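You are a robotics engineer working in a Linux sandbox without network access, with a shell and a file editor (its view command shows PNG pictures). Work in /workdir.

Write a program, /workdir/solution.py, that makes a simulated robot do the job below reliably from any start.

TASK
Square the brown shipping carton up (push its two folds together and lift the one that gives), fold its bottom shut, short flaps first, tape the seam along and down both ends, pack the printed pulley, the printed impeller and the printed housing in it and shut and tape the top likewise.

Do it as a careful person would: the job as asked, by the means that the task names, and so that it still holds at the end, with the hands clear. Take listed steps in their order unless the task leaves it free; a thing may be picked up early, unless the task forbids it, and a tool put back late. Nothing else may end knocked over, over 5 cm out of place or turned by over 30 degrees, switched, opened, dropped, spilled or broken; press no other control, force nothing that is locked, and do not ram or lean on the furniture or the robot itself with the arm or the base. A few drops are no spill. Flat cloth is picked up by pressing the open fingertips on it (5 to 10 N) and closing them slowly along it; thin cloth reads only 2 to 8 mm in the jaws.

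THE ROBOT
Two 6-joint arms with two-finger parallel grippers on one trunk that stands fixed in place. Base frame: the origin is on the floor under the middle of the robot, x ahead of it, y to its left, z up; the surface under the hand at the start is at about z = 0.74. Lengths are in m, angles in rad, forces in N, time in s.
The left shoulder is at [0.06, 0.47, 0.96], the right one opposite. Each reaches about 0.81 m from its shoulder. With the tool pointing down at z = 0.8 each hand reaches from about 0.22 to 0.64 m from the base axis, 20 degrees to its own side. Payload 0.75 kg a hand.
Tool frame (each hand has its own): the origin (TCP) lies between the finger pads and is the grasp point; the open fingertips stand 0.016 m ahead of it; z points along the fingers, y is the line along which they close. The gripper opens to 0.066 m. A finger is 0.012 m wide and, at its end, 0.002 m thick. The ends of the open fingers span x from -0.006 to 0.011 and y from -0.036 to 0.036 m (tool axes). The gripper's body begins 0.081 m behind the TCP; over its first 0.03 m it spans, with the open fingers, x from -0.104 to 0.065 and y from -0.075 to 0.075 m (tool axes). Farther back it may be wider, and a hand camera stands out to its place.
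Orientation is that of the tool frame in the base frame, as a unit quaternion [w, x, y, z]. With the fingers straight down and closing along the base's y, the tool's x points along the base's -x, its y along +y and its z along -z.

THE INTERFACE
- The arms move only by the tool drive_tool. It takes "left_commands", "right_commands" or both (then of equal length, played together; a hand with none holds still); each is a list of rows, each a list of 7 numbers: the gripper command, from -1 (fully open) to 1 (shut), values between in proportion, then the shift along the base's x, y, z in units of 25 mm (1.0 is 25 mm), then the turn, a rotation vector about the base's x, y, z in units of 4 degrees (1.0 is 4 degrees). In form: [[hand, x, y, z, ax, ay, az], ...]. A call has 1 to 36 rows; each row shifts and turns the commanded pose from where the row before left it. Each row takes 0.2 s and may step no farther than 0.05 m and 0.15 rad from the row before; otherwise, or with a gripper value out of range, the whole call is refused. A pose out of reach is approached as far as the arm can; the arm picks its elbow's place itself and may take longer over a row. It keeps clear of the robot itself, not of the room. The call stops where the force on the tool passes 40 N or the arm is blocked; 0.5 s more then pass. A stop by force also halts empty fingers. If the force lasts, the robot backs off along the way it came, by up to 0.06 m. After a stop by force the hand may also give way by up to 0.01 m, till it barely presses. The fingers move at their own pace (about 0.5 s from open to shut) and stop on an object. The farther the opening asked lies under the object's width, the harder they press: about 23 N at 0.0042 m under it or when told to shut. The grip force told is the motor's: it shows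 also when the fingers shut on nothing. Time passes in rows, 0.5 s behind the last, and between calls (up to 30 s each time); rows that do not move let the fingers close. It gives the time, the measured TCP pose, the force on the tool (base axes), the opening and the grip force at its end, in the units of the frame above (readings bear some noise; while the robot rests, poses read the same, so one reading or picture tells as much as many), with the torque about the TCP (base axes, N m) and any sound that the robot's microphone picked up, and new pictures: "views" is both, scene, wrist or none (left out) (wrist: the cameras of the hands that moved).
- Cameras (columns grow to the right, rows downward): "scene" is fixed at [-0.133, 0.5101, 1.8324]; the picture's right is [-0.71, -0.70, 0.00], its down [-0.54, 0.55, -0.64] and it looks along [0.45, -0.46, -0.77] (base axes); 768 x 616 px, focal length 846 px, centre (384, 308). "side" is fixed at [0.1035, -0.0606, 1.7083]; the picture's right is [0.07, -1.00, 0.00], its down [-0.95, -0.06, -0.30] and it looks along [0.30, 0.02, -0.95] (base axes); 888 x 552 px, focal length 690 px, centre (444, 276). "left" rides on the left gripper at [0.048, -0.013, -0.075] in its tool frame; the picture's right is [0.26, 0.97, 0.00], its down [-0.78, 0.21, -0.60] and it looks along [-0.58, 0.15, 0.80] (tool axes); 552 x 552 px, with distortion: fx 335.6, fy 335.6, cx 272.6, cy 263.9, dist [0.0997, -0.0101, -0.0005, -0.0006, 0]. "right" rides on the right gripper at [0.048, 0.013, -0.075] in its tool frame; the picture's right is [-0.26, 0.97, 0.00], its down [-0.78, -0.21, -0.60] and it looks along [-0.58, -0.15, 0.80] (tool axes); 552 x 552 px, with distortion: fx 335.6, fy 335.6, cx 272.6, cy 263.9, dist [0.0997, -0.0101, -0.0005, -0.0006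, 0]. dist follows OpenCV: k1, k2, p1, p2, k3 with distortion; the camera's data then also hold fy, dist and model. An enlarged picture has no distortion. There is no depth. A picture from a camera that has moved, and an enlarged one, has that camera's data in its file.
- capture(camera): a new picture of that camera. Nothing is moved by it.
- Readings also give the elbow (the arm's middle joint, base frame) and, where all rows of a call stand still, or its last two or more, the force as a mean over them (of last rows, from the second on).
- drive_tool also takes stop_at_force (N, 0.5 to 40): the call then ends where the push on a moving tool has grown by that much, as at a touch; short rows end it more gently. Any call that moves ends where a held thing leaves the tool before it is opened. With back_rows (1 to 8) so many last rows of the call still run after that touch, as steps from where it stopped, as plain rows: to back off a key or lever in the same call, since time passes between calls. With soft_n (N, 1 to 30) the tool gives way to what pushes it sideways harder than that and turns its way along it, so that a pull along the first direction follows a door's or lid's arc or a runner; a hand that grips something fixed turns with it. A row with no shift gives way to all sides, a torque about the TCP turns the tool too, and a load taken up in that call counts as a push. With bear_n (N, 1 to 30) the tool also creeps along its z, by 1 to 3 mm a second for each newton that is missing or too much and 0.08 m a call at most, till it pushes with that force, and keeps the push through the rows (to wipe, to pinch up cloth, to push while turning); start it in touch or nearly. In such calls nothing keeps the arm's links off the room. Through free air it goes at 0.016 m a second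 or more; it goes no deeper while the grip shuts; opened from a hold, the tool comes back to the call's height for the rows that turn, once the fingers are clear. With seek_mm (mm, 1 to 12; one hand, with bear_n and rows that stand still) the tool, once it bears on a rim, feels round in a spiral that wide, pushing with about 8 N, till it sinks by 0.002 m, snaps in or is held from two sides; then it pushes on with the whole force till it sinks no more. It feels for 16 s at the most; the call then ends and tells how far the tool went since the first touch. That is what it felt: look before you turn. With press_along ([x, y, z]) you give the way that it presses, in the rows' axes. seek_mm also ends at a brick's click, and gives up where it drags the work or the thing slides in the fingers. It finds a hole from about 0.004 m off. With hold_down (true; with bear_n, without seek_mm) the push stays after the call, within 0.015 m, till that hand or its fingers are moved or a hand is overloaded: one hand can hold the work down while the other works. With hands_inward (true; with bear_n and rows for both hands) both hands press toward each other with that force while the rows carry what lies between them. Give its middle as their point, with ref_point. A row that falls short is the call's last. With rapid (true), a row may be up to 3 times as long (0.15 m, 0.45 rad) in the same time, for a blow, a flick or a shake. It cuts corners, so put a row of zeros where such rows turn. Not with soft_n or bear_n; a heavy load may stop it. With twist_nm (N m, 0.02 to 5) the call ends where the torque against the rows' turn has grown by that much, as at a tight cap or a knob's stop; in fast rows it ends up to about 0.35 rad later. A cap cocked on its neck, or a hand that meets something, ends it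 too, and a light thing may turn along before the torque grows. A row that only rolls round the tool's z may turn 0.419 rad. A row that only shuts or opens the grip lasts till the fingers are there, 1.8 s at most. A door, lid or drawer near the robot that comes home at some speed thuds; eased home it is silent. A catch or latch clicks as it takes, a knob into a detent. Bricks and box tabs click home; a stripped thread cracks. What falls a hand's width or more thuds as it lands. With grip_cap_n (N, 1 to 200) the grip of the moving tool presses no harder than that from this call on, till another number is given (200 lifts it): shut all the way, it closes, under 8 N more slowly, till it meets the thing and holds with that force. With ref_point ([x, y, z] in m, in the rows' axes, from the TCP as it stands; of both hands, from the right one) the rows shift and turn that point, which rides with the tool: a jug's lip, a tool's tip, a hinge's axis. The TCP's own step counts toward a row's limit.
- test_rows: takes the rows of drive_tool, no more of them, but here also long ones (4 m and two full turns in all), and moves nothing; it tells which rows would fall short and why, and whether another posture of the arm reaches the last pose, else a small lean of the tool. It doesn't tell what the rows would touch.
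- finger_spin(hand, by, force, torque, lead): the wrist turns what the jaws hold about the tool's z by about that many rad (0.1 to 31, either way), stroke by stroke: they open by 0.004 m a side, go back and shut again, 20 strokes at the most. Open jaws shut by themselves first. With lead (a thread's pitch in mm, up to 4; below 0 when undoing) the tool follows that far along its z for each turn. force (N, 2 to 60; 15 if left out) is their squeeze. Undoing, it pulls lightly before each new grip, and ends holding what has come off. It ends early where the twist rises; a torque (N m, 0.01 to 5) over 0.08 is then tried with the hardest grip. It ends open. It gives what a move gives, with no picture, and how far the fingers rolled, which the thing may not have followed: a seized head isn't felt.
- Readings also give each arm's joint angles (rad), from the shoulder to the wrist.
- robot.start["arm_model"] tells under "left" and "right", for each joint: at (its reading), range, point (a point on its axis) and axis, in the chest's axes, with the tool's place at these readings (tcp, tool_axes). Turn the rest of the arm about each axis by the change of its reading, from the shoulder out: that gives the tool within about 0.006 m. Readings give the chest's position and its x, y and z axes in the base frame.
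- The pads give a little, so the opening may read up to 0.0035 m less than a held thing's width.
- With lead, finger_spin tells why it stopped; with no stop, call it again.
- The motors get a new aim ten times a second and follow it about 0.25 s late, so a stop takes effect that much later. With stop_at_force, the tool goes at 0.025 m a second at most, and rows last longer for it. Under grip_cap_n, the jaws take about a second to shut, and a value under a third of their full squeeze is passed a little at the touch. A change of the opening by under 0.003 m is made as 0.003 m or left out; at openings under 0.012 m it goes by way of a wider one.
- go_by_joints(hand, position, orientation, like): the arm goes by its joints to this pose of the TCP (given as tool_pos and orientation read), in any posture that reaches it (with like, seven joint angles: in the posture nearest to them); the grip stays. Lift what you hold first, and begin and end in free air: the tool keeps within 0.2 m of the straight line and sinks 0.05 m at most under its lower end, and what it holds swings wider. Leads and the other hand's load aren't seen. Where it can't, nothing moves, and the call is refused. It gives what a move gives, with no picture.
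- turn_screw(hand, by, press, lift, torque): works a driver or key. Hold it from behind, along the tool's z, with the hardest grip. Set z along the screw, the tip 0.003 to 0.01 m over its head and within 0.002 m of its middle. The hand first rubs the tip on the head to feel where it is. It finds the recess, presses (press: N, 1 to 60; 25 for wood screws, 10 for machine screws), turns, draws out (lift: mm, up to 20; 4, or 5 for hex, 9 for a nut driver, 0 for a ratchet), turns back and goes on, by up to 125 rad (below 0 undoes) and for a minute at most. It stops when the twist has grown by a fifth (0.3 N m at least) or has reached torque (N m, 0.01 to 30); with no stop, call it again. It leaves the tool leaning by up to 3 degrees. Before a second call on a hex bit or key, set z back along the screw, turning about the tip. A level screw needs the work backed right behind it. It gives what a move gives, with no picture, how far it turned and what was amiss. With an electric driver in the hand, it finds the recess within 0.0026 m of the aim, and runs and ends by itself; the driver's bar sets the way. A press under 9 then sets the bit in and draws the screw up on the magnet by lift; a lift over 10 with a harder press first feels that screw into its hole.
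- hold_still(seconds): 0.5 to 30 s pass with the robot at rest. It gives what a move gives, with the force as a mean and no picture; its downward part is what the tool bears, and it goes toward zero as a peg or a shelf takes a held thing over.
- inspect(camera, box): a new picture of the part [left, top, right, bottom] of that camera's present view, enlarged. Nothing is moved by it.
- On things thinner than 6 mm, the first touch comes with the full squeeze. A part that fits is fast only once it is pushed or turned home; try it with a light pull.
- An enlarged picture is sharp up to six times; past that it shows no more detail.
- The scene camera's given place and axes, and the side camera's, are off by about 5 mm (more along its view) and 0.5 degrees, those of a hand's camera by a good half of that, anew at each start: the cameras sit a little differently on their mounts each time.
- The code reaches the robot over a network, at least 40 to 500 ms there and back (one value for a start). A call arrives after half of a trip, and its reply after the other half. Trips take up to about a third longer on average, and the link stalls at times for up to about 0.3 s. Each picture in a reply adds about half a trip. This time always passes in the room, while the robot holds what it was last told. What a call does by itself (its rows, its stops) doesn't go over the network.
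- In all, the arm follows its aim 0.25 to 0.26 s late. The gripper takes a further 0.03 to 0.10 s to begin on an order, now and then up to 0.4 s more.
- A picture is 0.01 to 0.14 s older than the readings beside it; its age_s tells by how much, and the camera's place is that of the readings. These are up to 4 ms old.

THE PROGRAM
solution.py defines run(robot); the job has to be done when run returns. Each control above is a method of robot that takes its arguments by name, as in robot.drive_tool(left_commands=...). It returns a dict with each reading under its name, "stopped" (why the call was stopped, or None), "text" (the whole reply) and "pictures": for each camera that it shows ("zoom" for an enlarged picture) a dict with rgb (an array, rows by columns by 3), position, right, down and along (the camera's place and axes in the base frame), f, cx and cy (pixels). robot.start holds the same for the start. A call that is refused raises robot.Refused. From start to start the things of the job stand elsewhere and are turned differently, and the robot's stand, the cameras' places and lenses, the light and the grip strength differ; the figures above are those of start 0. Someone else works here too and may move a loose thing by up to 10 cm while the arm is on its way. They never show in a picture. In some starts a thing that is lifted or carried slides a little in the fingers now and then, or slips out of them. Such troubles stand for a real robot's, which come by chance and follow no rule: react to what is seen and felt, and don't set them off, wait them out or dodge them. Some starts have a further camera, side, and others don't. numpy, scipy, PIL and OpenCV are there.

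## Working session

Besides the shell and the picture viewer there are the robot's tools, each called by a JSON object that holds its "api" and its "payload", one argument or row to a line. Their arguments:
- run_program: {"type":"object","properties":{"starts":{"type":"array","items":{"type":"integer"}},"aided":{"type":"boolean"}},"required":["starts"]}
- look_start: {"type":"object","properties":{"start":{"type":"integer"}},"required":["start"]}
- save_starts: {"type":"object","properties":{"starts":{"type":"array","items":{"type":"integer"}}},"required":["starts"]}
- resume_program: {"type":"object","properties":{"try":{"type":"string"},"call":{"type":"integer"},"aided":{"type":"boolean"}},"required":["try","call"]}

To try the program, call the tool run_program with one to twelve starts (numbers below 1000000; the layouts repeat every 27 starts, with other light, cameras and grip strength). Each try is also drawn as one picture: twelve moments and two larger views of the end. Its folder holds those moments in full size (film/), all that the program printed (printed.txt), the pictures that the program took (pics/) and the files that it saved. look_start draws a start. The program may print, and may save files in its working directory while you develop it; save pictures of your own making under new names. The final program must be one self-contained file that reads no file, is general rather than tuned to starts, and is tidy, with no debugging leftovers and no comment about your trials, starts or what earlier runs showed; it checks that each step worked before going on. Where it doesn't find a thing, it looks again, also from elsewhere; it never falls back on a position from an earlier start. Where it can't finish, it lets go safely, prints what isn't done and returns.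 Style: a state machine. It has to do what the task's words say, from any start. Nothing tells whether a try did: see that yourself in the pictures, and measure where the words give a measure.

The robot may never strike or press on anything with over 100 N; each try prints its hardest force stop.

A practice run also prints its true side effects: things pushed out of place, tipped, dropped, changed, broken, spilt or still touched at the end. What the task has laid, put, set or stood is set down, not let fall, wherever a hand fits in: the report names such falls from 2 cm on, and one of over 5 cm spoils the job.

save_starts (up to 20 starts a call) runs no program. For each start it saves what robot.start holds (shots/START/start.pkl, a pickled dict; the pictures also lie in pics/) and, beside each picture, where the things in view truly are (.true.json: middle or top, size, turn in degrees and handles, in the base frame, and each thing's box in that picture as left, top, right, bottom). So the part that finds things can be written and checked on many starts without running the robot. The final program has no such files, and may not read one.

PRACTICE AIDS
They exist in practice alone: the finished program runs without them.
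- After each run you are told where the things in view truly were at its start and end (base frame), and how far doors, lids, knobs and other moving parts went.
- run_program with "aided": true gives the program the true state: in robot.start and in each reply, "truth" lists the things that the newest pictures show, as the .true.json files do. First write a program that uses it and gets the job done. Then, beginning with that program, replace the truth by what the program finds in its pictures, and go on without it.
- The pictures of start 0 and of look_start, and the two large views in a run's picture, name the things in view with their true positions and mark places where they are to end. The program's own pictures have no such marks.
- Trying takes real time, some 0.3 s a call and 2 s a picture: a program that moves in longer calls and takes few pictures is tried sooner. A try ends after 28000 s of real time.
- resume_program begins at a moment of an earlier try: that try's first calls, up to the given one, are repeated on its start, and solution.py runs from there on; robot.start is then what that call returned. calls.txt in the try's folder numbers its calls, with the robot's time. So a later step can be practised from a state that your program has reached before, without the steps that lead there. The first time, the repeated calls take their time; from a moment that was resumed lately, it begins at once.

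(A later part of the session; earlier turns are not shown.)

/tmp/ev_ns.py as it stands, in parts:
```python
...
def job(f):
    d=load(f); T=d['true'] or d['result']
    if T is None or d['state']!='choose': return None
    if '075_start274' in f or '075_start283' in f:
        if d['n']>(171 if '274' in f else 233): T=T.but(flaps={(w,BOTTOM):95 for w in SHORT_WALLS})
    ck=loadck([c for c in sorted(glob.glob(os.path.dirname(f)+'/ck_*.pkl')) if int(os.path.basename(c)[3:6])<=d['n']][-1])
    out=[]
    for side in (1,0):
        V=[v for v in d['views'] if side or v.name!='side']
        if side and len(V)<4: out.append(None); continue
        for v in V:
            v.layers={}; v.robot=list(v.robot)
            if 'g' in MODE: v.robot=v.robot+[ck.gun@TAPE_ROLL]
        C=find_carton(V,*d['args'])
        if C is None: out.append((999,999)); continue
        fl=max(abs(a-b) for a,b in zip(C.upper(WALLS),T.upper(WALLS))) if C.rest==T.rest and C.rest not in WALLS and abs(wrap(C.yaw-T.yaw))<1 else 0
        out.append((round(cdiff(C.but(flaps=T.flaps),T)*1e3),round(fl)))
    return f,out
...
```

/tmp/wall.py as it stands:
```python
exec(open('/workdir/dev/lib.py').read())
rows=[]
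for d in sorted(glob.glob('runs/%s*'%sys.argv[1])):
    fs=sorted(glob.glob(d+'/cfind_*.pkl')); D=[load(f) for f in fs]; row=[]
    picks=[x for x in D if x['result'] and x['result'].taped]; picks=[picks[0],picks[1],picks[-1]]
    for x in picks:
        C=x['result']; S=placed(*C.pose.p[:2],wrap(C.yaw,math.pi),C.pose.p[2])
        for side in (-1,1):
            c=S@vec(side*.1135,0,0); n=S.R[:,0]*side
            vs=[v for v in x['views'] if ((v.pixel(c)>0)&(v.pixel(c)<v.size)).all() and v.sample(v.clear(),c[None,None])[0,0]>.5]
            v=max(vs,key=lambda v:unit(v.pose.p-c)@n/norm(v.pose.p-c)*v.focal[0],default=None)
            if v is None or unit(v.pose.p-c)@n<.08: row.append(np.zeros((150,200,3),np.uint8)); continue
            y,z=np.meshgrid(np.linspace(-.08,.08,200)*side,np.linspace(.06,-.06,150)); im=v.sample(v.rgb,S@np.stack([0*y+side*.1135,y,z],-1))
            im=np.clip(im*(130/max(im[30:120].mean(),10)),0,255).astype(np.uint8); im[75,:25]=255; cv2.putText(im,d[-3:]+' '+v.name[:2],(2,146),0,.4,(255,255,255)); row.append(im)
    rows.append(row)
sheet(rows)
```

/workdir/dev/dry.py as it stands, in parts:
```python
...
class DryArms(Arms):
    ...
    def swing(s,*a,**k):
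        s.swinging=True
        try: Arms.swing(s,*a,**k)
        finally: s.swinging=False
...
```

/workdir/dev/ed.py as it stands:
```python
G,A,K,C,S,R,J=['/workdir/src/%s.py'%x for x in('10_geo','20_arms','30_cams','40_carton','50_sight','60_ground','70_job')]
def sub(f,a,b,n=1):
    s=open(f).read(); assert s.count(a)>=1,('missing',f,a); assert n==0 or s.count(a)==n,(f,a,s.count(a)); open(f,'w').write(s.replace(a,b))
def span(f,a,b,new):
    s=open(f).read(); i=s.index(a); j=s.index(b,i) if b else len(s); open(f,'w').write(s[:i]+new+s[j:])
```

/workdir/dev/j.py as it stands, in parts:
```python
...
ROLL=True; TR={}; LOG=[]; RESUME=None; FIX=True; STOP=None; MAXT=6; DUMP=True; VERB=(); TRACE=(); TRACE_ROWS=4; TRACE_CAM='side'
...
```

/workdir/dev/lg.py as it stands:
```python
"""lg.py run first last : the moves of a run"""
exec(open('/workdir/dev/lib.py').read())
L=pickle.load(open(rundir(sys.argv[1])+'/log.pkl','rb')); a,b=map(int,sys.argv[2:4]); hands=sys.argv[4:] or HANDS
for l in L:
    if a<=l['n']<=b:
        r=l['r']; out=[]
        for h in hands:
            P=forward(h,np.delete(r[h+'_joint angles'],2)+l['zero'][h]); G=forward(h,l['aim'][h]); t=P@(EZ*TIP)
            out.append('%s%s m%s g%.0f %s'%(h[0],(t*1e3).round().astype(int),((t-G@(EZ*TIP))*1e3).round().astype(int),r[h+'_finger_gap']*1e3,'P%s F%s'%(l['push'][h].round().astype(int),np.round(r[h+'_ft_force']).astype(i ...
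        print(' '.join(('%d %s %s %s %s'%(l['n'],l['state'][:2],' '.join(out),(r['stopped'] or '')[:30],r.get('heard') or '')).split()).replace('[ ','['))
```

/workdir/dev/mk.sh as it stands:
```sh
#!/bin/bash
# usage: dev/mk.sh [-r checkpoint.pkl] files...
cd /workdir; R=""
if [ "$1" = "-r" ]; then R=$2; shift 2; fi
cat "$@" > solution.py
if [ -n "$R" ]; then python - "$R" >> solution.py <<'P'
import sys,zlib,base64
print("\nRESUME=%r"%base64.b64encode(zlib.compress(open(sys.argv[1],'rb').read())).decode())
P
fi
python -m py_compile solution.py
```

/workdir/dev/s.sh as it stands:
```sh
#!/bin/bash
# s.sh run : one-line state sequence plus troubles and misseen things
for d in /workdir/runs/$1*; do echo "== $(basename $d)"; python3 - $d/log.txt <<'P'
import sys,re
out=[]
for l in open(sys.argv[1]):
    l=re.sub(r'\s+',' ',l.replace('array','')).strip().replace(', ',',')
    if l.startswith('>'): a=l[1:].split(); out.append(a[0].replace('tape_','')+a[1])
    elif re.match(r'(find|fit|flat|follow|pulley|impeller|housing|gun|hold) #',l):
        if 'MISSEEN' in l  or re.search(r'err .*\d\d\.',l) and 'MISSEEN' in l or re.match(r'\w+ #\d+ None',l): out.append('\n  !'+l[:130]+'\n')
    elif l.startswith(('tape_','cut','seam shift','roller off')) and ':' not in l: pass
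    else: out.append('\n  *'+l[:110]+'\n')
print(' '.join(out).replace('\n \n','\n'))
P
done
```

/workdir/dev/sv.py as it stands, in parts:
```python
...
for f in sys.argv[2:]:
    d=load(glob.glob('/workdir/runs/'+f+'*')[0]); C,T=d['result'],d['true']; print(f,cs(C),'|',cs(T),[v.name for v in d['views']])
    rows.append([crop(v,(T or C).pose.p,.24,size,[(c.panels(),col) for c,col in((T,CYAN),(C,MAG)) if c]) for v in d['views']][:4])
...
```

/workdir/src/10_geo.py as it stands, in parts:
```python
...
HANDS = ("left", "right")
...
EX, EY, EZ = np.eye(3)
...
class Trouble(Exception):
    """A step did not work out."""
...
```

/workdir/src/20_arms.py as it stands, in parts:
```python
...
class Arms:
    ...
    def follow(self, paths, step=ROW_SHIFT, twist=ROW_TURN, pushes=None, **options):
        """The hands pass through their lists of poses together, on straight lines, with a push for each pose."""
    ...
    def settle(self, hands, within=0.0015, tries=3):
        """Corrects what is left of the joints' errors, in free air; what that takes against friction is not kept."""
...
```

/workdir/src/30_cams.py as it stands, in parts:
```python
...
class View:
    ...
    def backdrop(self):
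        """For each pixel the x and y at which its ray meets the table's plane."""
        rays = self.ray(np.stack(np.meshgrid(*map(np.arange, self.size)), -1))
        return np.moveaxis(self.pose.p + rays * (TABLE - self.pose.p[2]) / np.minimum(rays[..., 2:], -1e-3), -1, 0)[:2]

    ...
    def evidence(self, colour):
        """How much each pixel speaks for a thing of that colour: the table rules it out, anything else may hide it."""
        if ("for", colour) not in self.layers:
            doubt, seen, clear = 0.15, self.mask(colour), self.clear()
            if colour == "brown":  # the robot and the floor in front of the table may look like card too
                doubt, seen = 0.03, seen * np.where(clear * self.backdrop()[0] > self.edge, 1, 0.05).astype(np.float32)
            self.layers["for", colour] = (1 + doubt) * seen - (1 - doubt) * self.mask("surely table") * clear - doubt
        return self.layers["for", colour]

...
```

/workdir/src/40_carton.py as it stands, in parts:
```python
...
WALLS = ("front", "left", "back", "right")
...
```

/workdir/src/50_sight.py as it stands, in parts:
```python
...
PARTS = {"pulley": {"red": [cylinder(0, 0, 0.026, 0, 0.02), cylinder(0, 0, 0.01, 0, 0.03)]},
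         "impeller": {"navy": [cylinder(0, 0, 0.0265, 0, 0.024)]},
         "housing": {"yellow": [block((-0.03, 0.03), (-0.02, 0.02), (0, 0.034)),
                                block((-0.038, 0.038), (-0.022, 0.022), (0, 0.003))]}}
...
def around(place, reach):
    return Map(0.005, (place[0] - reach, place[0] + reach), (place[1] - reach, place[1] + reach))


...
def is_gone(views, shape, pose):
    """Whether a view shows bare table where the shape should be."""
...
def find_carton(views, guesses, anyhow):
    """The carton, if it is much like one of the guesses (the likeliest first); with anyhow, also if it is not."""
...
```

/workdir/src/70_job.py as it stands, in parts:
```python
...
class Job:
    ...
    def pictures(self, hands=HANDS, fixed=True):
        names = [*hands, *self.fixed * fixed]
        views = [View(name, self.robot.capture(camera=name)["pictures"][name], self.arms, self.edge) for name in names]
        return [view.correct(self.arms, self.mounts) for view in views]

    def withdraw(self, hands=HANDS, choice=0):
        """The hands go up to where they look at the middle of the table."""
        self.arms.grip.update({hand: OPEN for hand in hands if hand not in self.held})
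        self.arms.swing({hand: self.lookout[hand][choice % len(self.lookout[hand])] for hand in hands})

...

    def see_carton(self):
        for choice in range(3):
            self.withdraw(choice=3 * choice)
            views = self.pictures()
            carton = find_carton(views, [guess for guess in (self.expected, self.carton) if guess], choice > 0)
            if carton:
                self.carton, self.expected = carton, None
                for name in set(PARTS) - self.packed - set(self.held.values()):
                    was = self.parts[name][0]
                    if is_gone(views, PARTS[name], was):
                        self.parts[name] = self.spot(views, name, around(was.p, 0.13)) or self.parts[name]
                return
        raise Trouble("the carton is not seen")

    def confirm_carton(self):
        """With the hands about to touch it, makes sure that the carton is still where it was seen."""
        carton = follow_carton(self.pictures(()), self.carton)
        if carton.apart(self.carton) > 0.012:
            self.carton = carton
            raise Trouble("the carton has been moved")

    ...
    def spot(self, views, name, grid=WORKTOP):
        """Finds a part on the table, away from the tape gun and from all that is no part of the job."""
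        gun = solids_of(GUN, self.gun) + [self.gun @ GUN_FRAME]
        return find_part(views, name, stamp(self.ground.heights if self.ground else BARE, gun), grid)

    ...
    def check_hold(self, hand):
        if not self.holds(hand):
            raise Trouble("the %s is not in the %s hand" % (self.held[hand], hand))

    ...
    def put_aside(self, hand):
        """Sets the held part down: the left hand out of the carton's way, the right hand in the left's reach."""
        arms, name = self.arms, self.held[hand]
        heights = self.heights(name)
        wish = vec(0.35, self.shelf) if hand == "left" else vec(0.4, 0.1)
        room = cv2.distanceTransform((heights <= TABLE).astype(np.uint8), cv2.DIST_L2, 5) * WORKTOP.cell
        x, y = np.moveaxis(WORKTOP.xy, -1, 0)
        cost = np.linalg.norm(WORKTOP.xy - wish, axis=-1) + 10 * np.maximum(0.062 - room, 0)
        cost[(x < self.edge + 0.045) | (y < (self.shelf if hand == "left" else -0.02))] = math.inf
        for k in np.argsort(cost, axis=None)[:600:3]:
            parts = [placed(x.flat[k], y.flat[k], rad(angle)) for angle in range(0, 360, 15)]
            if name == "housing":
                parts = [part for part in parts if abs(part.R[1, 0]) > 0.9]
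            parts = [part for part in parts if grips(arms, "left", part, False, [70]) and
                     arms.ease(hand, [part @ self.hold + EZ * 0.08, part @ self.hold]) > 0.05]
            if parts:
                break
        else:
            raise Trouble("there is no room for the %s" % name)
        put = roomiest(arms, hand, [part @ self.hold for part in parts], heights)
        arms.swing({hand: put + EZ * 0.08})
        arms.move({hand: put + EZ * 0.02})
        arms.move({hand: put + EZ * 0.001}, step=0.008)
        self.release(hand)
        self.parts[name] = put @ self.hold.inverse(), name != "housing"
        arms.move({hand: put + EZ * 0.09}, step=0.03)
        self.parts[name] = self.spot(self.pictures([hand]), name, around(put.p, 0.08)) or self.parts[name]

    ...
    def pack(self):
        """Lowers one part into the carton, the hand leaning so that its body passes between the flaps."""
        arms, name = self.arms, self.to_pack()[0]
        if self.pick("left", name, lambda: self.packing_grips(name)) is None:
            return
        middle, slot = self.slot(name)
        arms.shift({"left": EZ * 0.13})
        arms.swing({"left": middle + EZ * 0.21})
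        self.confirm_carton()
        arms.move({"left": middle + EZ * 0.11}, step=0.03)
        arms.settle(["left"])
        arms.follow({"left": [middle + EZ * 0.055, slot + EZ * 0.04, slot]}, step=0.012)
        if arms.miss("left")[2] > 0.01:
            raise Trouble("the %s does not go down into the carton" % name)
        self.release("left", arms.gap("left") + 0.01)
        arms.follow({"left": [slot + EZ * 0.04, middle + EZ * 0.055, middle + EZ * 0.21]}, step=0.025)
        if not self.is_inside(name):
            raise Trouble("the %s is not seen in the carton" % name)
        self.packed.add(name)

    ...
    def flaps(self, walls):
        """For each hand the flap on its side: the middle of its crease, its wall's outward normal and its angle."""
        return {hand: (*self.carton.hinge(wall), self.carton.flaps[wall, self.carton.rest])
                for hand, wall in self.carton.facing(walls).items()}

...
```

View /tmp/o.png

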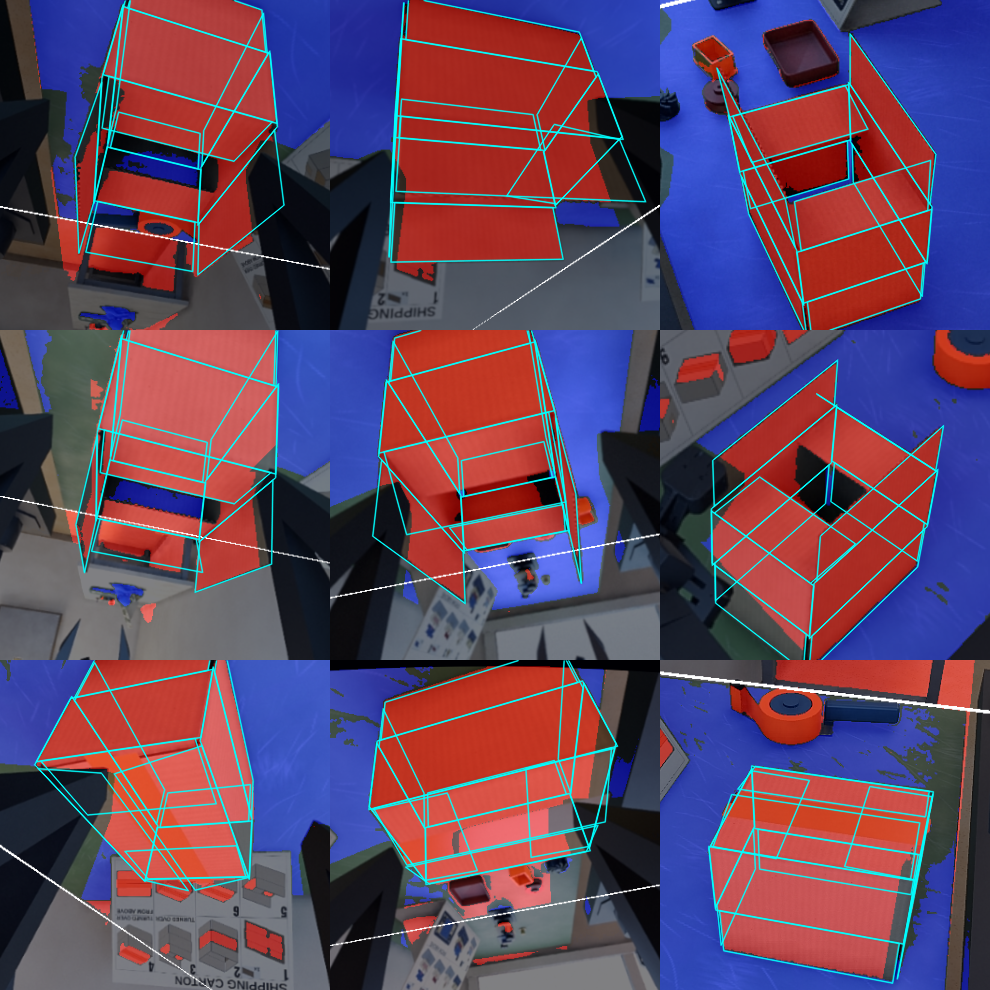

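```bash
cd /workdir && python - <<'E'
exec(open('dev/ed.py').read())
sub(K,'''            if colour == "brown":  # the robot and the floor in front of the table may look like card too
                doubt, seen = 0.03, seen * np.where(clear * self.backdrop()[0] > self.edge, 1, 0.05).astype(np.float32)
''','''            if colour == "brown":  # the robot and the floor round the table may look like card too
                x, y = self.backdrop()
                trust = np.where(clear * x > self.edge, np.where(np.abs(y) < 0.62, 1, 0.2), 0.05)
                doubt, seen = 0.03, seen * trust.astype(np.float32)
''')
span(J,"    def see_carton(self):","    def confirm_carton",'''    def see_carton(self):
        """Looks for the carton, and again from elsewhere if it does not show or its flaps are not as they should be."""
        guesses, views = [guess for guess in (self.expected, self.carton) if guess], []
        for choice in range(3):
            self.withdraw(choice=3 * choice)
            views = self.pictures() + views[:len(HANDS)]
            carton = find_carton(views, guesses, choice > 0)
            if carton and (choice or all(abs(angle - guesses[0].flaps[key]) < 30 for key, angle in carton.flaps.items())):
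                break
        else:
            raise Trouble("the carton is not seen")
        self.carton, self.expected = carton, None
        for name in set(PARTS) - self.packed - set(self.held.values()):
            was = self.parts[name][0]
            if is_gone(views, PARTS[name], was):
                self.parts[name] = self.spot(views, name, around(was.p, 0.13)) or self.parts[name]

''')
sub(J,"if carton and (choice or all(abs(angle - guesses[0].flaps[key]) < 30 for key, angle in carton.flaps.items())):",
"if carton and (choice or max(abs(carton.flaps[key] - guesses[0].flaps[key]) for key in carton.flaps) < 30):")
E
grep -n '.\{121,\}' src/*.py
python - <<'E'
s=open('/tmp/ev_ns.py').read()
s=s.replace("T=d['true'] or d['result']","T=d['result']").replace("if T is None or d['state']!='choose': return None","if T is None or d['state']!='choose' or T.rest in WALLS or '075_start274' in f and d['n']>203 or '075_start283' in f and d['n']>264: return None")
s=s.replace("Pool(4)","Pool(2)")
open('/tmp/ev_ns.py','w').write(s)
E
export OMP_NUM_THREADS=1; time python /tmp/ev_ns.py base 075_start274 075_start283 075_start277 074_start24 074_start263
```

```text
side 52 pos med 0.0 >8: 0  >15: 0 | flap >12: 0 >25: 0 | none 0
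noside 76 pos med 0.0 >8: 0  >15: 0 | flap >12: 0 >25: 0 | none 0
[]
real	3m39.466s
user	7m9.282s
sys	0m3.521s
```

```bash
cd /workdir && python - <<'E'
exec(open('dev/ed.py').read())
sub(J,'''        arms.settle(["left"])
        arms.follow({"left": [middle + EZ * 0.055''','''        arms.settle(["left"])
        self.check_hold("left")
        arms.follow({"left": [middle + EZ * 0.055''')
sub(J,'''        arms.swing({hand: put + EZ * 0.08})
''','''        arms.swing({hand: put + EZ * 0.08})
        self.check_hold(hand)
''')
E
cat > dev/x.py <<'E'
FIX=False; MAXT=10; ROLL=0
def STOP(J,name):
    return name!='choose' and J.visits[name,len(J.taped)]>6
E
dev/mk.sh src/*.py dev/j.py dev/x.py
```

```text
(no output)
```

{"api": "run_program", "payload": {
  "starts": [300,302,303,305,306,308]
}}

```text
start 300: the program ran to its end; ended at 962 s after 602 calls; force stops 0; side effects: none; picture: runs/076_start300/film.png
truly, at the start (base frame, m): brown shipping carton middle [0.387, -0.104, 0.742], turned -77.0 degrees; printed pulley middle [0.503, 0.069, 0.755], turned 65.0 degrees; brown shipping carton inside top [0.344, -0.114, 0.818], turned -77.0 degrees; printed impeller middle [0.555, 0.166, 0.754], turned -107.0 degrees; printed housing middle [0.356, 0.099, 0.757], turned -172.0 degrees; brown shipping carton left bottom flap middle [0.297, -0.088, 0.748], turned to 0.0 degrees (shut 90.0, open 0.0); brown shipping carton front bottom flap middle [0.301, -0.123, 0.742], turned to 0.0 degrees (shut 90.0, open 0.0); brown shipping carton left wall middle [0.38, -0.069, 0.748], turned to 2.0 degrees (shut 90.0, open 0.0); brown shipping carton back bottom flap middle [0.333, -0.269, 0.751], turned to 0.0 degrees (shut 90.0, open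 0.0); brown shipping carton back wall middle [0.42, -0.25, 0.751], turned to 178.0 degrees (shut 90.0, open 0.0); brown shipping carton right bottom flap middle [0.345, -0.303, 0.744], turned to -0.0 degrees (shut 90.0, open 0.0); brown shipping carton right wall middle [0.428, -0.284, 0.744], turned to 2.0 degrees (shut 90.0, open 0.0); brown shipping carton left top flap middle [0.462, -0.051, 0.748], turned to 0.0 degrees (shut 90.0, open 0.0); brown shipping carton front top flap middle [0.474, -0.084, 0.742], turned to 0.0 degrees (shut 90.0, open 0.0); brown shipping carton back top flap middle [0.507, -0.23, 0.751], turned to 0.0 degrees (shut 90.0, open 0.0); brown shipping carton right top flap middle [0.511, -0.266, 0.744], turned to -0.0 degrees (shut 90.0, open 0.0)
truly, at the end (base frame, m): brown shipping carton middle [0.386, 0.033, 0.793], turned 0.0 degrees; thumb nut middle [0.474, 0.537, 0.834], turned -90.0 degrees; idler lever middle [0.472, 0.578, 0.811], turned -90.0 degrees; extruder cover middle [0.49, 0.58, 0.831], turned -90.0 degrees; blue tape gun middle [0.537, -0.557, 0.769], turned 4.0 degrees
truly, parts that move: brown shipping carton left bottom flap turns from 90 (shut) to 0 (open) degrees: 0 at the start, 0 to 171.8 on the way, 89.7 at the end; brown shipping carton front bottom flap turns from 90 (shut) to 0 (open) degrees: 0 at the start, 0 to 90.4 on the way, 90.1 at the end; brown shipping carton left wall turns from 90 (shut) to 0 (open) degrees: 2 at the start, 2 to 135 on the way, 87.4 at the end; brown shipping carton back bottom flap turns from 90 (shut) to 0 (open) degrees: 0 at the start, 0 to 90.3 on the way, 89.8 at the end; brown shipping carton back wall turns from 90 (shut) to 0 (open) degrees: 178 at the start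, 45 to 178 on the way, 92.6 at the end; brown shipping carton right bottom flap turns from 90 (shut) to 0 (open) degrees: -0 at the start, -0 to 170.2 on the way, 89.7 at the end; brown shipping carton right wall turns from 90 (shut) to 0 (open) degrees: 2 at the start, 2 to 135 on the way, 87.4 at the end; brown shipping carton left top flap turns from 90 (shut) to 0 (open) degrees: 0 at the start, -1 to 169.5 on the way, 90.1 at the end
END finish #602 t=962 troubles 0

start 302: the program ran to its end; ended at 1041 s after 603 calls; force stops 0; side effects: none; picture: runs/076_start302/film.png
truly, at the start (base frame, m): brown shipping carton middle [0.326, -0.105, 0.742], turned -92.0 degrees; printed pulley middle [0.591, 0.166, 0.755], turned 69.0 degrees; brown shipping carton inside top [0.282, -0.104, 0.818], turned -92.0 degrees; printed impeller middle [0.383, 0.114, 0.754], turned 49.0 degrees; printed housing middle [0.497, 0.113, 0.757], turned -180.0 degrees; brown shipping carton left wall middle [0.327, -0.07, 0.748], turned to 2.0 degrees (shut 90.0, open 0.0); brown shipping carton left top flap middle [0.412, -0.072, 0.748], turned to 0.0 degrees (shut 90.0, open 0.0); brown shipping carton left bottom flap middle [0.242, -0.067, 0.748], turned to 0.0 degrees (shut 90.0, open 0.0); brown shipping carton back wall middle [0.322, -0.255, 0.751], turned to 178.0 degrees (shut 90.0, open 0.0); brown shipping carton front top flap middle [0.415, -0.108, 0.742], turned to 0.0 degrees (shut 90.0, open 0.0); brown shipping carton front bottom flap middle [0.238, -0.102, 0.742], turned to 0.0 degrees (shut 90.0, open 0.0); brown shipping carton back bottom flap middle [0.233, -0.252, 0.751], turned to 0.0 degrees (shut 90.0, open 0.0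); brown shipping carton back top flap middle [0.411, -0.257, 0.751], turned to 0.0 degrees (shut 90.0, open 0.0); red scrap tray middle [0.49, 0.38, 0.754], turned -90.0 degrees; blue tape gun middle [0.416, -0.472, 0.769], turned 23.0 degrees
truly, at the end (base frame, m): brown shipping carton middle [0.376, 0.035, 0.793], turned 2.0 degrees; extruder cover middle [0.44, 0.63, 0.831], turned -90.0 degrees; blue tape gun middle [0.423, -0.472, 0.769], turned 22.0 degrees; red scrap tray middle [0.49, 0.38, 0.754], turned -90.0 degrees
truly, parts that move: brown shipping carton left wall turns from 90 (shut) to 0 (open) degrees: 2 at the start, 2 to 135 on the way, 87.4 at the end; brown shipping carton left top flap turns from 90 (shut) to 0 (open) degrees: 0 at the start, -1.3 to 167.6 on the way, 90.3 at the end; brown shipping carton left bottom flap turns from 90 (shut) to 0 (open) degrees: 0 at the start, 0 to 168.9 on the way, 89.8 at the end; brown shipping carton back wall turns from 90 (shut) to 0 (open) degrees: 178 at the start, 45 to 178 on the way, 92.6 at the end; brown shipping carton front top flap turns from 90 (shut) to 0 (open) degrees: 0 at the start, -92.2 to 90.4 on the way, 90.3 at the end; brown shipping carton front bottom flap turns from 90 (shut) to 0 (open) degrees: 0 at the start, 0 to 90.4 on the way, 89.9 at the end; brown shipping carton back bottom flap turns from 90 (shut) to 0 (open) degrees: 0 at the start, -1.1 to 90.3 on the way, 90 at the end; brown shipping carton back top flap turns from 90 (shut) to 0 (open) degrees: 0 at the start, -92.3 to 90.4 on the way, 90.1 at the end
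END finish #603 t=1041 troubles 0

start 303: the program ran to its end; ended at 1012 s after 687 calls; force stops 0; side effects: none; picture: runs/076_start303/film.png
truly, at the start (base frame, m): brown shipping carton middle [0.341, -0.196, 0.742], turned -88.0 degrees; printed pulley middle [0.315, 0.016, 0.755], turned -24.0 degrees; brown shipping carton inside top [0.296, -0.198, 0.818], turned -88.0 degrees; printed impeller middle [0.503, 0.063, 0.754], turned 159.0 degrees; printed housing middle [0.609, -0.134, 0.757], turned -112.0 degrees; extruder cover middle [0.49, 0.48, 0.831], turned -90.0 degrees; idler lever middle [0.472, 0.478, 0.811], turned -90.0 degrees; thumb nut middle [0.474, 0.437, 0.834], turned -90.0 degrees; brown shipping carton back wall middle [0.345, -0.346, 0.751], turned to 178.0 degrees (shut 90.0, open 0.0); brown shipping carton right wall middle [0.346, -0.381, 0.744], turned to 2.0 degrees (shut 90.0, open 0.0); brown shipping carton back top flap middle [0.434, -0.343, 0.751], turned to 0.0 degrees (shut 90.0, open 0.0); brown shipping carton right top flap middle [0.431, -0.379, 0.744], turned to -0.0 degrees (shut 90.0, open 0.0); brown shipping carton back bottom flap middle [0.256, -0.349, 0.751], turned to 0.0 degrees (shut 90.0, open 0.0); brown shipping carton right bottom flap middle [0.261, -0.384, 0.744], turned to -0.0 degrees (shut 90.0, open 0.0); brown shipping carton front top flap middle [0.429, -0.194, 0.742], turned to 0.0 degrees (shut 90.0, open 0.0); brown shipping carton left wall middle [0.339, -0.161, 0.748], turned to 2.0 degrees (shut 90.0, open 0.0)
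truly, at the end (base frame, m): brown shipping carton middle [0.391, -0.12, 0.793], turned -178.0 degrees; thumb nut middle [0.474, 0.437, 0.834], turned -90.0 degrees; idler lever middle [0.472, 0.478, 0.811], turned -90.0 degrees; extruder cover middle [0.49, 0.48, 0.831], turned -90.0 degrees
truly, parts that move: brown shipping carton back wall turns from 90 (shut) to 0 (open) degrees: 178 at the start, 45 to 178 on the way, 92.6 at the end; brown shipping carton right wall turns from 90 (shut) to 0 (open) degrees: 2 at the start, 2 to 135 on the way, 87.4 at the end; brown shipping carton back top flap turns from 90 (shut) to 0 (open) degrees: 0 at the start, -93.8 to 90.4 on the way, 90.3 at the end; brown shipping carton right top flap turns from 90 (shut) to 0 (open) degrees: -0 at the start, -0 to 171.3 on the way, 90.1 at the end; brown shipping carton back bottom flap turns from 90 (shut) to 0 (open) degrees: 0 at the start, 0 to 90.3 on the way, 89.9 at the end; brown shipping carton right bottom flap turns from 90 (shut) to 0 (open) degrees: -0 at the start, -0 to 171.4 on the way, 89.8 at the end; brown shipping carton front top flap turns from 90 (shut) to 0 (open) degrees: 0 at the start, -90.7 to 90.3 on the way, 90.2 at the end; brown shipping carton left wall turns from 90 (shut) to 0 (open) degrees: 2 at the start, 2 to 135 on the way, 87.4 at the end
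END finish #687 t=1012 troubles 1

start 305: the program ran to its end; ended at 1045 s after 620 calls; force stops 0; side effects: none; picture: runs/076_start305/film.png
truly, at the start (base frame, m): brown shipping carton middle [0.37, -0.192, 0.742], turned -77.0 degrees; printed pulley middle [0.347, 0.063, 0.755], turned 49.0 degrees; brown shipping carton inside top [0.327, -0.202, 0.818], turned -77.0 degrees; printed impeller middle [0.438, 0.003, 0.754], turned -7.0 degrees; printed housing middle [0.486, 0.107, 0.757], turned -153.0 degrees; brown shipping carton left wall middle [0.363, -0.158, 0.748], turned to 2.0 degrees (shut 90.0, open 0.0); brown shipping carton left bottom flap middle [0.28, -0.176, 0.748], turned to 0.0 degrees (shut 90.0, open 0.0); brown shipping carton front bottom flap middle [0.284, -0.211, 0.742], turned to 0.0 degrees (shut 90.0, open 0.0); brown shipping carton back wall middle [0.403, -0.338, 0.751], turned to 178.0 degrees (shut 90.0, open 0.0); brown shipping carton back bottom flap middle [0.316, -0.358, 0.751], turned to 0.0 degrees (shut 90.0, open 0.0); brown shipping carton left top flap middle [0.445, -0.139, 0.748], turned to 0.0 degrees (shut 90.0, open 0.0); brown shipping carton front top flap middle [0.457, -0.173, 0.742], turned to 0.0 degrees (shut 90.0, open 0.0); brown shipping carton back top flap middle [0.49, -0.319, 0.751], turned to 0.0 degrees (shut 90.0, open 0.0); red scrap tray middle [0.49, 0.28, 0.754], turned -90.0 degrees; leaflet middle [0.736, -0.187, 0.873], turned -82.0 degrees
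truly, at the end (base frame, m): brown shipping carton middle [0.379, 0.034, 0.793], turned -1.0 degrees; thumb nut middle [0.424, 0.487, 0.834], turned -90.0 degrees; extruder cover middle [0.44, 0.53, 0.831], turned -90.0 degrees; idler lever middle [0.422, 0.528, 0.811], turned -90.0 degrees
truly, parts that move: brown shipping carton left wall turns from 90 (shut) to 0 (open) degrees: 2 at the start, 2 to 135 on the way, 87.4 at the end; brown shipping carton left bottom flap turns from 90 (shut) to 0 (open) degrees: 0 at the start, 0 to 170.8 on the way, 89.8 at the end; brown shipping carton front bottom flap turns from 90 (shut) to 0 (open) degrees: 0 at the start, -0.9 to 90.4 on the way, 89.9 at the end; brown shipping carton back wall turns from 90 (shut) to 0 (open) degrees: 178 at the start, 45 to 178 on the way, 92.6 at the end; brown shipping carton back bottom flap turns from 90 (shut) to 0 (open) degrees: 0 at the start, 0 to 90.4 on the way, 89.8 at the end; brown shipping carton left top flap turns from 90 (shut) to 0 (open) degrees: 0 at the start, -2.2 to 170.7 on the way, 90.3 at the end; brown shipping carton front top flap turns from 90 (shut) to 0 (open) degrees: 0 at the start, -92.8 to 90.4 on the way, 90.3 at the end; brown shipping carton back top flap turns from 90 (shut) to 0 (open) degrees: 0 at the start, -95 to 90.3 on the way, 90.1 at the end
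END finish #620 t=1045 troubles 0

start 306: the program ran to its end; ended at 908 s after 618 calls; force stops 0; side effects: none; picture: runs/076_start306/film.png
truly, at the start (base frame, m): brown shipping carton middle [0.351, -0.098, 0.742], turned -66.0 degrees; printed pulley middle [0.345, 0.164, 0.755], turned 134.0 degrees; brown shipping carton inside top [0.31, -0.116, 0.818], turned -66.0 degrees; printed impeller middle [0.436, 0.129, 0.754], turned -96.0 degrees; printed housing middle [0.55, 0.179, 0.757], turned 20.0 degrees; brown shipping carton back wall middle [0.412, -0.235, 0.751], turned to 178.0 degrees (shut 90.0, open 0.0); brown shipping carton back bottom flap middle [0.331, -0.271, 0.751], turned to 0.0 degrees (shut 90.0, open 0.0); brown shipping carton back top flap middle [0.493, -0.198, 0.751], turned to 0.0 degrees (shut 90.0, open 0.0); brown shipping carton front bottom flap middle [0.27, -0.135, 0.742], turned to 0.0 degrees (shut 90.0, open 0.0); brown shipping carton left wall middle [0.336, -0.066, 0.748], turned to 2.0 degrees (shut 90.0, open 0.0); brown shipping carton left bottom flap middle [0.259, -0.101, 0.748], turned to 0.0 degrees (shut 90.0, open 0.0); brown shipping carton front top flap middle [0.432, -0.062, 0.742], turned to 0.0 degrees (shut 90.0, open 0.0); brown shipping carton left top flap middle [0.414, -0.031, 0.748], turned to 0.0 degrees (shut 90.0, open 0.0); red scrap tray middle [0.49, 0.38, 0.754], turned -90.0 degrees; blue tape gun middle [0.413, -0.465, 0.769], turned 25.0 degrees; leaflet middle [0.723, -0.127, 0.873], turned -87.0 degrees
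truly, at the end (base frame, m): brown shipping carton middle [0.384, 0.028, 0.793], turned -1.0 degrees; blue tape gun middle [0.423, -0.466, 0.769], turned 24.0 degrees; red scrap tray middle [0.49, 0.38, 0.754], turned -90.0 degrees
truly, parts that move: brown shipping carton back wall turns from 90 (shut) to 0 (open) degrees: 178 at the start, 45 to 178 on the way, 92.5 at the end; brown shipping carton back bottom flap turns from 90 (shut) to 0 (open) degrees: 0 at the start, 0 to 90.4 on the way, 90 at the end; brown shipping carton back top flap turns from 90 (shut) to 0 (open) degrees: 0 at the start, -93 to 90.4 on the way, 90.1 at the end; brown shipping carton front bottom flap turns from 90 (shut) to 0 (open) degrees: 0 at the start, 0 to 90.4 on the way, 90 at the end; brown shipping carton left wall turns from 90 (shut) to 0 (open) degrees: 2 at the start, 2 to 135 on the way, 87.5 at the end; brown shipping carton left bottom flap turns from 90 (shut) to 0 (open) degrees: 0 at the start, 0 to 169.3 on the way, 89.8 at the end; brown shipping carton front top flap turns from 90 (shut) to 0 (open) degrees: 0 at the start, -92 to 90.4 on the way, 90.3 at the end; brown shipping carton left top flap turns from 90 (shut) to 0 (open) degrees: 0 at the start, -1 to 169.2 on the way, 90 at the end
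END finish #618 t=908 troubles 0

start 308: the program ran to its end; ended at 1092 s after 719 calls; force stops 0; side effects: none; picture: runs/076_start308/film.png
truly, at the start (base frame, m): brown shipping carton middle [0.386, -0.096, 0.742], turned -48.0 degrees; printed pulley middle [0.46, 0.103, 0.755], turned 55.0 degrees; brown shipping carton inside top [0.353, -0.126, 0.818], turned -48.0 degrees; printed impeller middle [0.309, 0.117, 0.754], turned -144.0 degrees; printed housing middle [0.292, 0.227, 0.757], turned 65.0 degrees; brown shipping carton front bottom flap middle [0.32, -0.156, 0.742], turned to 0.0 degrees (shut 90.0, open 0.0); brown shipping carton left bottom flap middle [0.3, -0.127, 0.748], turned to 0.0 degrees (shut 90.0, open 0.0); brown shipping carton back bottom flap middle [0.421, -0.267, 0.751], turned to 0.0 degrees (shut 90.0, open 0.0); brown shipping carton left wall middle [0.363, -0.07, 0.748], turned to 2.0 degrees (shut 90.0, open 0.0); brown shipping carton back wall middle [0.487, -0.207, 0.751], turned to 178.0 degrees (shut 90.0, open 0.0); brown shipping carton right bottom flap middle [0.447, -0.29, 0.744], turned to -0.0 degrees (shut 90.0, open 0.0); brown shipping carton right wall middle [0.511, -0.234, 0.744], turned to 2.0 degrees (shut 90.0, open 0.0); brown shipping carton front top flap middle [0.452, -0.037, 0.742], turned to 0.0 degrees (shut 90.0, open 0.0); brown shipping carton left top flap middle [0.426, -0.013, 0.748], turned to 0.0 degrees (shut 90.0, open 0.0); brown shipping carton back top flap middle [0.553, -0.148, 0.751], turned to 0.0 degrees (shut 90.0, open 0.0); brown shipping carton right top flap middle [0.573, -0.177, 0.744], turned to -0.0 degrees (shut 90.0, open 0.0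)
truly, at the end (base frame, m): brown shipping carton middle [0.377, 0.031, 0.793], turned 2.0 degrees; thumb nut middle [0.424, 0.587, 0.834], turned -90.0 degrees; extruder cover middle [0.44, 0.63, 0.831], turned -90.0 degrees; idler lever middle [0.422, 0.628, 0.811], turned -90.0 degrees; worn drive gear middle [0.44, 0.63, 0.808], turned 90.0 degrees; blue tape gun middle [0.5, -0.478, 0.769], turned 9.0 degrees; red scrap tray middle [0.49, 0.38, 0.754], turned -90.0 degrees
truly, parts that move: brown shipping carton front bottom flap turns from 90 (shut) to 0 (open) degrees: 0 at the start, -0.5 to 90.4 on the way, 90 at the end; brown shipping carton left bottom flap turns from 90 (shut) to 0 (open) degrees: 0 at the start, 0 to 171.4 on the way, 89.7 at the end; brown shipping carton back bottom flap turns from 90 (shut) to 0 (open) degrees: 0 at the start, 0 to 90.3 on the way, 89.9 at the end; brown shipping carton left wall turns from 90 (shut) to 0 (open) degrees: 2 at the start, 2 to 135 on the way, 87.4 at the end; brown shipping carton back wall turns from 90 (shut) to 0 (open) degrees: 178 at the start, 45 to 178 on the way, 92.6 at the end; brown shipping carton right bottom flap turns from 90 (shut) to 0 (open) degrees: -0 at the start, -0 to 172 on the way, 89.7 at the end; brown shipping carton right wall turns from 90 (shut) to 0 (open) degrees: 2 at the start, 2 to 135 on the way, 87.4 at the end; brown shipping carton front top flap turns from 90 (shut) to 0 (open) degrees: 0 at the start, -90.3 to 90.4 on the way, 90.3 at the end
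END finish #719 t=1092 troubles 1
```

```bash
cd /workdir; dev/s.sh 076 | cut -c1-420 | grep -v "packed and taped"; cat > dev/rips.sh <<'E'
#!/bin/bash
for d in /workdir/runs/$1*; do echo -n "${d##*start}: "; grep -E "^ +tape_(near|far)_wall|^ +cut" $d/log.txt | sed 's/ \+/ /g' | tr '\n' '|' | sed 's/tape_//g; s/_wall//g; s/ \./\./g; s/\.r/r/g' | cut -c1-600; echo; done
E
chmod +x dev/rips.sh; dev/rips.sh 076; cp /tmp/wall.py dev/wall.py
```

```text
== 076_start300
calibrate#0 survey#11 clear#36 lay#99 square_up#114 roll#145 fold_short#166 turn#182 fold_long#196 take_gun#218 far_wall#238 seam#247 near_wall#276 cut#289 return_gun#299 roll#314 spread#335 pack#352 pack#382 pack#408 turn#436 fold_short#450 turn#468 fold_long#482 take_gun#504 far_wall#525 seam#534 near_wall#563 cut#576 return_gun#586 finish#601 
  *END #602 t=962 cpu=87 mem=500

== 076_start302
calibrate#0 survey#11 clear#36 lay#99 square_up#115 roll#146 fold_short#167 turn#185 fold_long#199 take_gun#221 far_wall#241 seam#250 near_wall#278 cut#291 return_gun#301 roll#316 spread#337 pack#354 pack#383 pack#412 turn#438 fold_short#452 turn#470 fold_long#484 take_gun#506 far_wall#527 seam#536 near_wall#564 cut#577 return_gun#587 finish#602 
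  *END #603 t=1041 cpu=81 mem=512

== 076_start303
calibrate#0 survey#11 clear#36 clear#98 lay#123 square_up#138 roll#169 fold_short#190 turn#208 fold_long#222 take_gun#243 
  *take_gun: stopped in row 6 (right hand): the held thing left the tool; the commanded pose is now the measured 
 seek#269 fold_long#283 take_gun#305 far_wall#327 seam#336 near_wall#364 cut#377 return_gun#387 roll#402 spread#423 pack#440 pack#469 pack#497 turn#524 fold_short#538 turn#556 fold_long#570 take_gun#591 far_wall#612 seam#621 near_wall#649 cut#662 return_gun#671 finish#686 
  *END #687 t=1012 cpu=113 mem=541

== 076_start305
calibrate#0 survey#11 clear#36 lay#97 lay#111 square_up#127 roll#158 fold_short#179 turn#196 fold_long#210 take_gun#232 far_wall#254 seam#263 near_wall#291 cut#304 return_gun#314 roll#329 spread#350 pack#367 pack#398 pack#428 turn#455 fold_short#469 turn#486 fold_long#500 take_gun#522 far_wall#544 seam#553 near_wall#582 cut#595 return_gun#604 finish#619 
  *END #620 t=1045 cpu=83 mem=511

== 076_start306
calibrate#0 survey#11 clear#36 lay#97 square_up#113 roll#144 fold_short#165 turn#183 fold_long#197 take_gun#219 far_wall#241 seam#250 near_wall#279 cut#305 return_gun#314 roll#329 spread#350 pack#366 pack#395 pack#423 turn#453 fold_short#467 turn#485 fold_long#499 take_gun#521 far_wall#543 seam#552 near_wall#580 cut#593 return_gun#602 finish#617 
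  *END #618 t=908 cpu=83 mem=502

== 076_start308
calibrate#0 survey#11 clear#36 lay#101 square_up#116 roll#147 fold_short#168 turn#186 fold_long#200 take_gun#222 far_wall#244 
  *tape_far_wall: the tape does not take on the end wall
 return_gun#295 fold_long#315 take_gun#336 far_wall#358 seam#367 near_wall#395 cut#408 return_gun#418 roll#433 spread#454 pack#471 pack#500 pack#528 turn#558 fold_short#572 turn#588 fold_long#602 take_gun#623 far_wall#642 seam#651 near_wall#680 cut#693 return_gun#703 finish#718 
  *END #719 t=1092 cpu=113 mem=502

300:  farrr..r.| nearr.r.| nearr.r..| cut...S| farrr..r.| nearrr..| nearr..r.| cut...S|

302:  farr.r.r.| nearr...| nearr..r.| cut...S| farrr..r.| nearr.r.| nearr..r.| cut...S|

303:  farrr.r..| nearr...| nearr..r.| cut...S| farrr.r..| nearr.r.| nearr..r.| cut..S|

305:  farrr.r..| nearr..r| nearr..r.| cut...S| farrr..r.| nearr.r.| nearr..r.| cut..S|

306:  farr.r.r.| nearr.r.| near.....| nearr..r| nearr.r..| cut..S| farrr..r.| nearrr..| nearr..r.| cut..S|

308:  far.r....| far......| far......| far.......| far..r...r| farrr.r..| nearr...| nearr..r.| cut...S| farrr.r..| nearr..r| nearr...r| cutr..S|
```

```bash
cd /workdir && grep -A14 "take_gun #243" runs/076_start303/log.txt | cut -c1-200; F=1 python dev/lg.py 076_start303 250 270 right | cut -c1-200; grep -A14 "take_gun #222" runs/076_start308/log.txt | cut -c1-200; grep -A5 "take_gun #336" runs/076_start308/log.txt | cut -c1-200;  F=1 python dev/lg.py 076_start308 230 262 right | cut -c1-200
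```

```text
>take_gun #243 t=341
    gun #247 (array([ 582., -669.]), 6.9) | true None
take_gun: stopped in row 6 (right hand): the held thing left the tool; the commanded pose is now the measured one
>seek #269 t=374
    gun #273 (array([ 585., -670.]), 4.6) | true None
    find #278 BOT(373,-50) y-0 sq88 f[50, 90, 53, 90] | true None d0 
    find #283 BOT(374,-50) y0 sq88 f[50, 90, 53, 90] | true None d0 
>fold_long #283 t=390
    fit #305 BOT(370,-50) y-0 sq90 f[88, 90, 86, 90] | true None d0 
>take_gun #305 t=436
    gun #309 (array([ 585., -670.]), 4.6) | true None
       seam shift 0.0 yaw 0.3
       roller offset -1.5
>tape_far_wall #327 t=472
       tape_far_wall .r .r . .r . .
253 ta r[536 -694 789] m[1 0 -1] g50 P[0 0 0] F[2 -1 2]
254 ta r[537 -693 789] m[1 1 -1] g50 P[0 0 0] F[9 -4 -2]
255 ta r[535 -692 787] m[-1 1 -3] g50 P[0 0 0] F[13 -6 -3]
256 ta r[534 -693 788] m[-2 1 -2] g50 P[0 0 0] F[12 -6 -5]
257 ta r[535 -694 750] m[-1 0 0] g50 P[0 0 0] F[2 -1 3]
258 ta r[534 -693 749] m[-1 1 -1] g22 P[0 0 0] F[1 -1 4]
259 ta r[550 -691 813] m[-24 -2 -51] g0 P[0 0 0] F[2 -2 0] stopped in row 6 (right hand):
260 ta r[552 -692 815] m[2 -1 3] g0 P[0 0 0] F[-3 2 -4]
261 ta r[554 -693 817] m[4 -2 4] g15 P[0 0 0] F[8 -4 -3]
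262 ta r[550 -694 851] m[5 -1 9] g15 P[0 0 0] F[-1 1 -5]
263 ta r[551 -695 997] m[6 -3 11] g15 P[0 0 0] F[-1 1 -6]
264 ta r[548 -693 983] m[3 -1 -2] g15 P[0 0 0] F[12 -5 4]
265 ta r[547 -693 983] m[2 -1 -2] g15 P[0 0 0] F[12 -6 3]
266 ta r[547 -693 983] m[2 -1 -2] g15 P[0 0 0] F[11 -6 3]
267 ta r[547 -693 983] m[2 -1 -2] g15 P[0 0 0] F[11 -5 3]
268 ta r[547 -693 983] m[2 -1 -3] g15 P[0 0 0] F[10 -5 3]
269 ta r[547 -693 983] m[2 -1 -3] g15 P[0 0 0] F[9 -4 2]
270 se r[450 -657 1021] m[-1 -1 0] g66 P[0 0 0] F[11 -6 3]
>take_gun #222 t=319
    gun #226 (array([ 507., -486.]), 0.0) | true None
       seam shift 2.0 yaw 0.2
       roller offset 20.0
>tape_far_wall #244 t=355
       tape_far_wall . .r . . . .
       tape_far_wall . . . . . .
       tape_far_wall . . . . . .
       tape_far_wall . . . . . . .
       tape_far_wall . . .r . . . .r
tape_far_wall: the tape does not take on the end wall
>return_gun #295 t=414
    gun #305 (array([ 530., -475.]), 8.1) | true None
    find #310 BOT(354,-40) y1 sq88 f[54, 90, 53, 90] | true None d0 
    find #315 BOT(355,-39) y1 sq88 f[53, 90, 54, 90] | true None d0 
>take_gun #336 t=495
    gun #340 (array([ 531., -476.]), 8.1) | true None
       seam shift 2.0 yaw 0.0
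       roller offset 0.0
>tape_far_wall #358 t=532
       tape_far_wall .r .r . .r . .
232 ta r[455 -505 784] m[-3 -1 -2] g50 P[0 0 0] F[2 0 4]
233 ta r[459 -504 787] m[1 0 1] g50 P[0 0 0] F[-8 1 1]
234 ta r[461 -504 787] m[3 0 0] g50 P[0 0 0] F[7 1 -2]
235 ta r[457 -506 785] m[-1 -2 -1] g50 P[0 0 0] F[8 0 -4]
236 ta r[458 -505 745] m[0 0 -1] g50 P[0 0 0] F[1 0 4]
237 ta r[458 -505 745] m[0 -1 -1] g24 P[0 0 0] F[0 0 4]
238 ta r[498 -498 856] m[1 0 -3] g22 P[0 0 0] F[0 0 -9]
239 ta r[498 -497 906] m[0 1 -4] g22 P[0 0 0] F[2 1 -11]
240 ta r[402 -421 1021] m[1 -2 -1] g22 P[0 0 0] F[1 0 -9]
241 ta r[441 -245 1129] m[1 0 -1] g22 P[0 0 0] F[2 0 -8]
242 ta r[452 -24 1117] m[-1 0 -2] g22 P[0 0 0] F[-10 -10 -10]
244 ta r[475 -25 1072] m[1 -1 -4] g22 P[0 0 0] F[-10 -8 -8]
245 ta r[509 -22 1061] m[0 1 0] g22 P[0 0 0] F[-18 -14 -12]
246 ta r[502 -26 1053] m[4 -2 -9] g22 P[-4 0 0] F[25 13 2]
247 ta r[497 -24 1066] m[1 -1 -7] g22 P[-4 0 0] F[8 1 -10] rip
248 ta r[493 -23 1072] m[1 1 -8] g22 P[-4 0 0] F[26 15 3]
249 ta r[490 -24 1079] m[1 1 -9] g22 P[-4 0 0] F[26 16 4]
250 ta r[486 -24 1086] m[0 2 -10] g22 P[-4 0 0] F[21 11 1]
251 ta r[482 -23 1096] m[-1 3 -8] g22 P[-4 0 0] F[18 10 0]
252 ta r[494 -27 1102] m[-1 1 -1] g22 P[0 0 0] F[-17 -12 -14]
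253 ta r[510 -28 1060] m[-2 1 -1] g22 P[0 0 0] F[-20 -13 -12]
254 ta r[503 -27 1052] m[2 -1 -7] g22 P[-4 0 0] F[26 13 2]
255 ta r[497 -27 1063] m[2 0 -7] g22 P[-4 0 0] F[24 13 0]
256 ta r[494 -28 1067] m[2 -1 -12] g22 P[-4 0 0] F[7 1 -10]
257 ta r[487 -25 1084] m[-2 3 -6] g22 P[-4 0 0] F[14 6 -4]
258 ta r[485 -26 1089] m[-1 3 -8] g22 P[-4 0 0] F[24 15 3]
259 ta r[481 -27 1096] m[-2 3 -8] g22 P[-4 0 0] F[23 14 4]
260 ta r[494 -31 1101] m[0 0 -3] g22 P[0 0 0] F[-18 -12 -13]
261 ta r[510 -28 1060] m[-1 1 -2] g22 P[0 0 0] F[-19 -13 -12] snap
262 ta r[501 -28 1053] m[1 0 -8] g22 P[-4 0 0] F[25 12 1]
```

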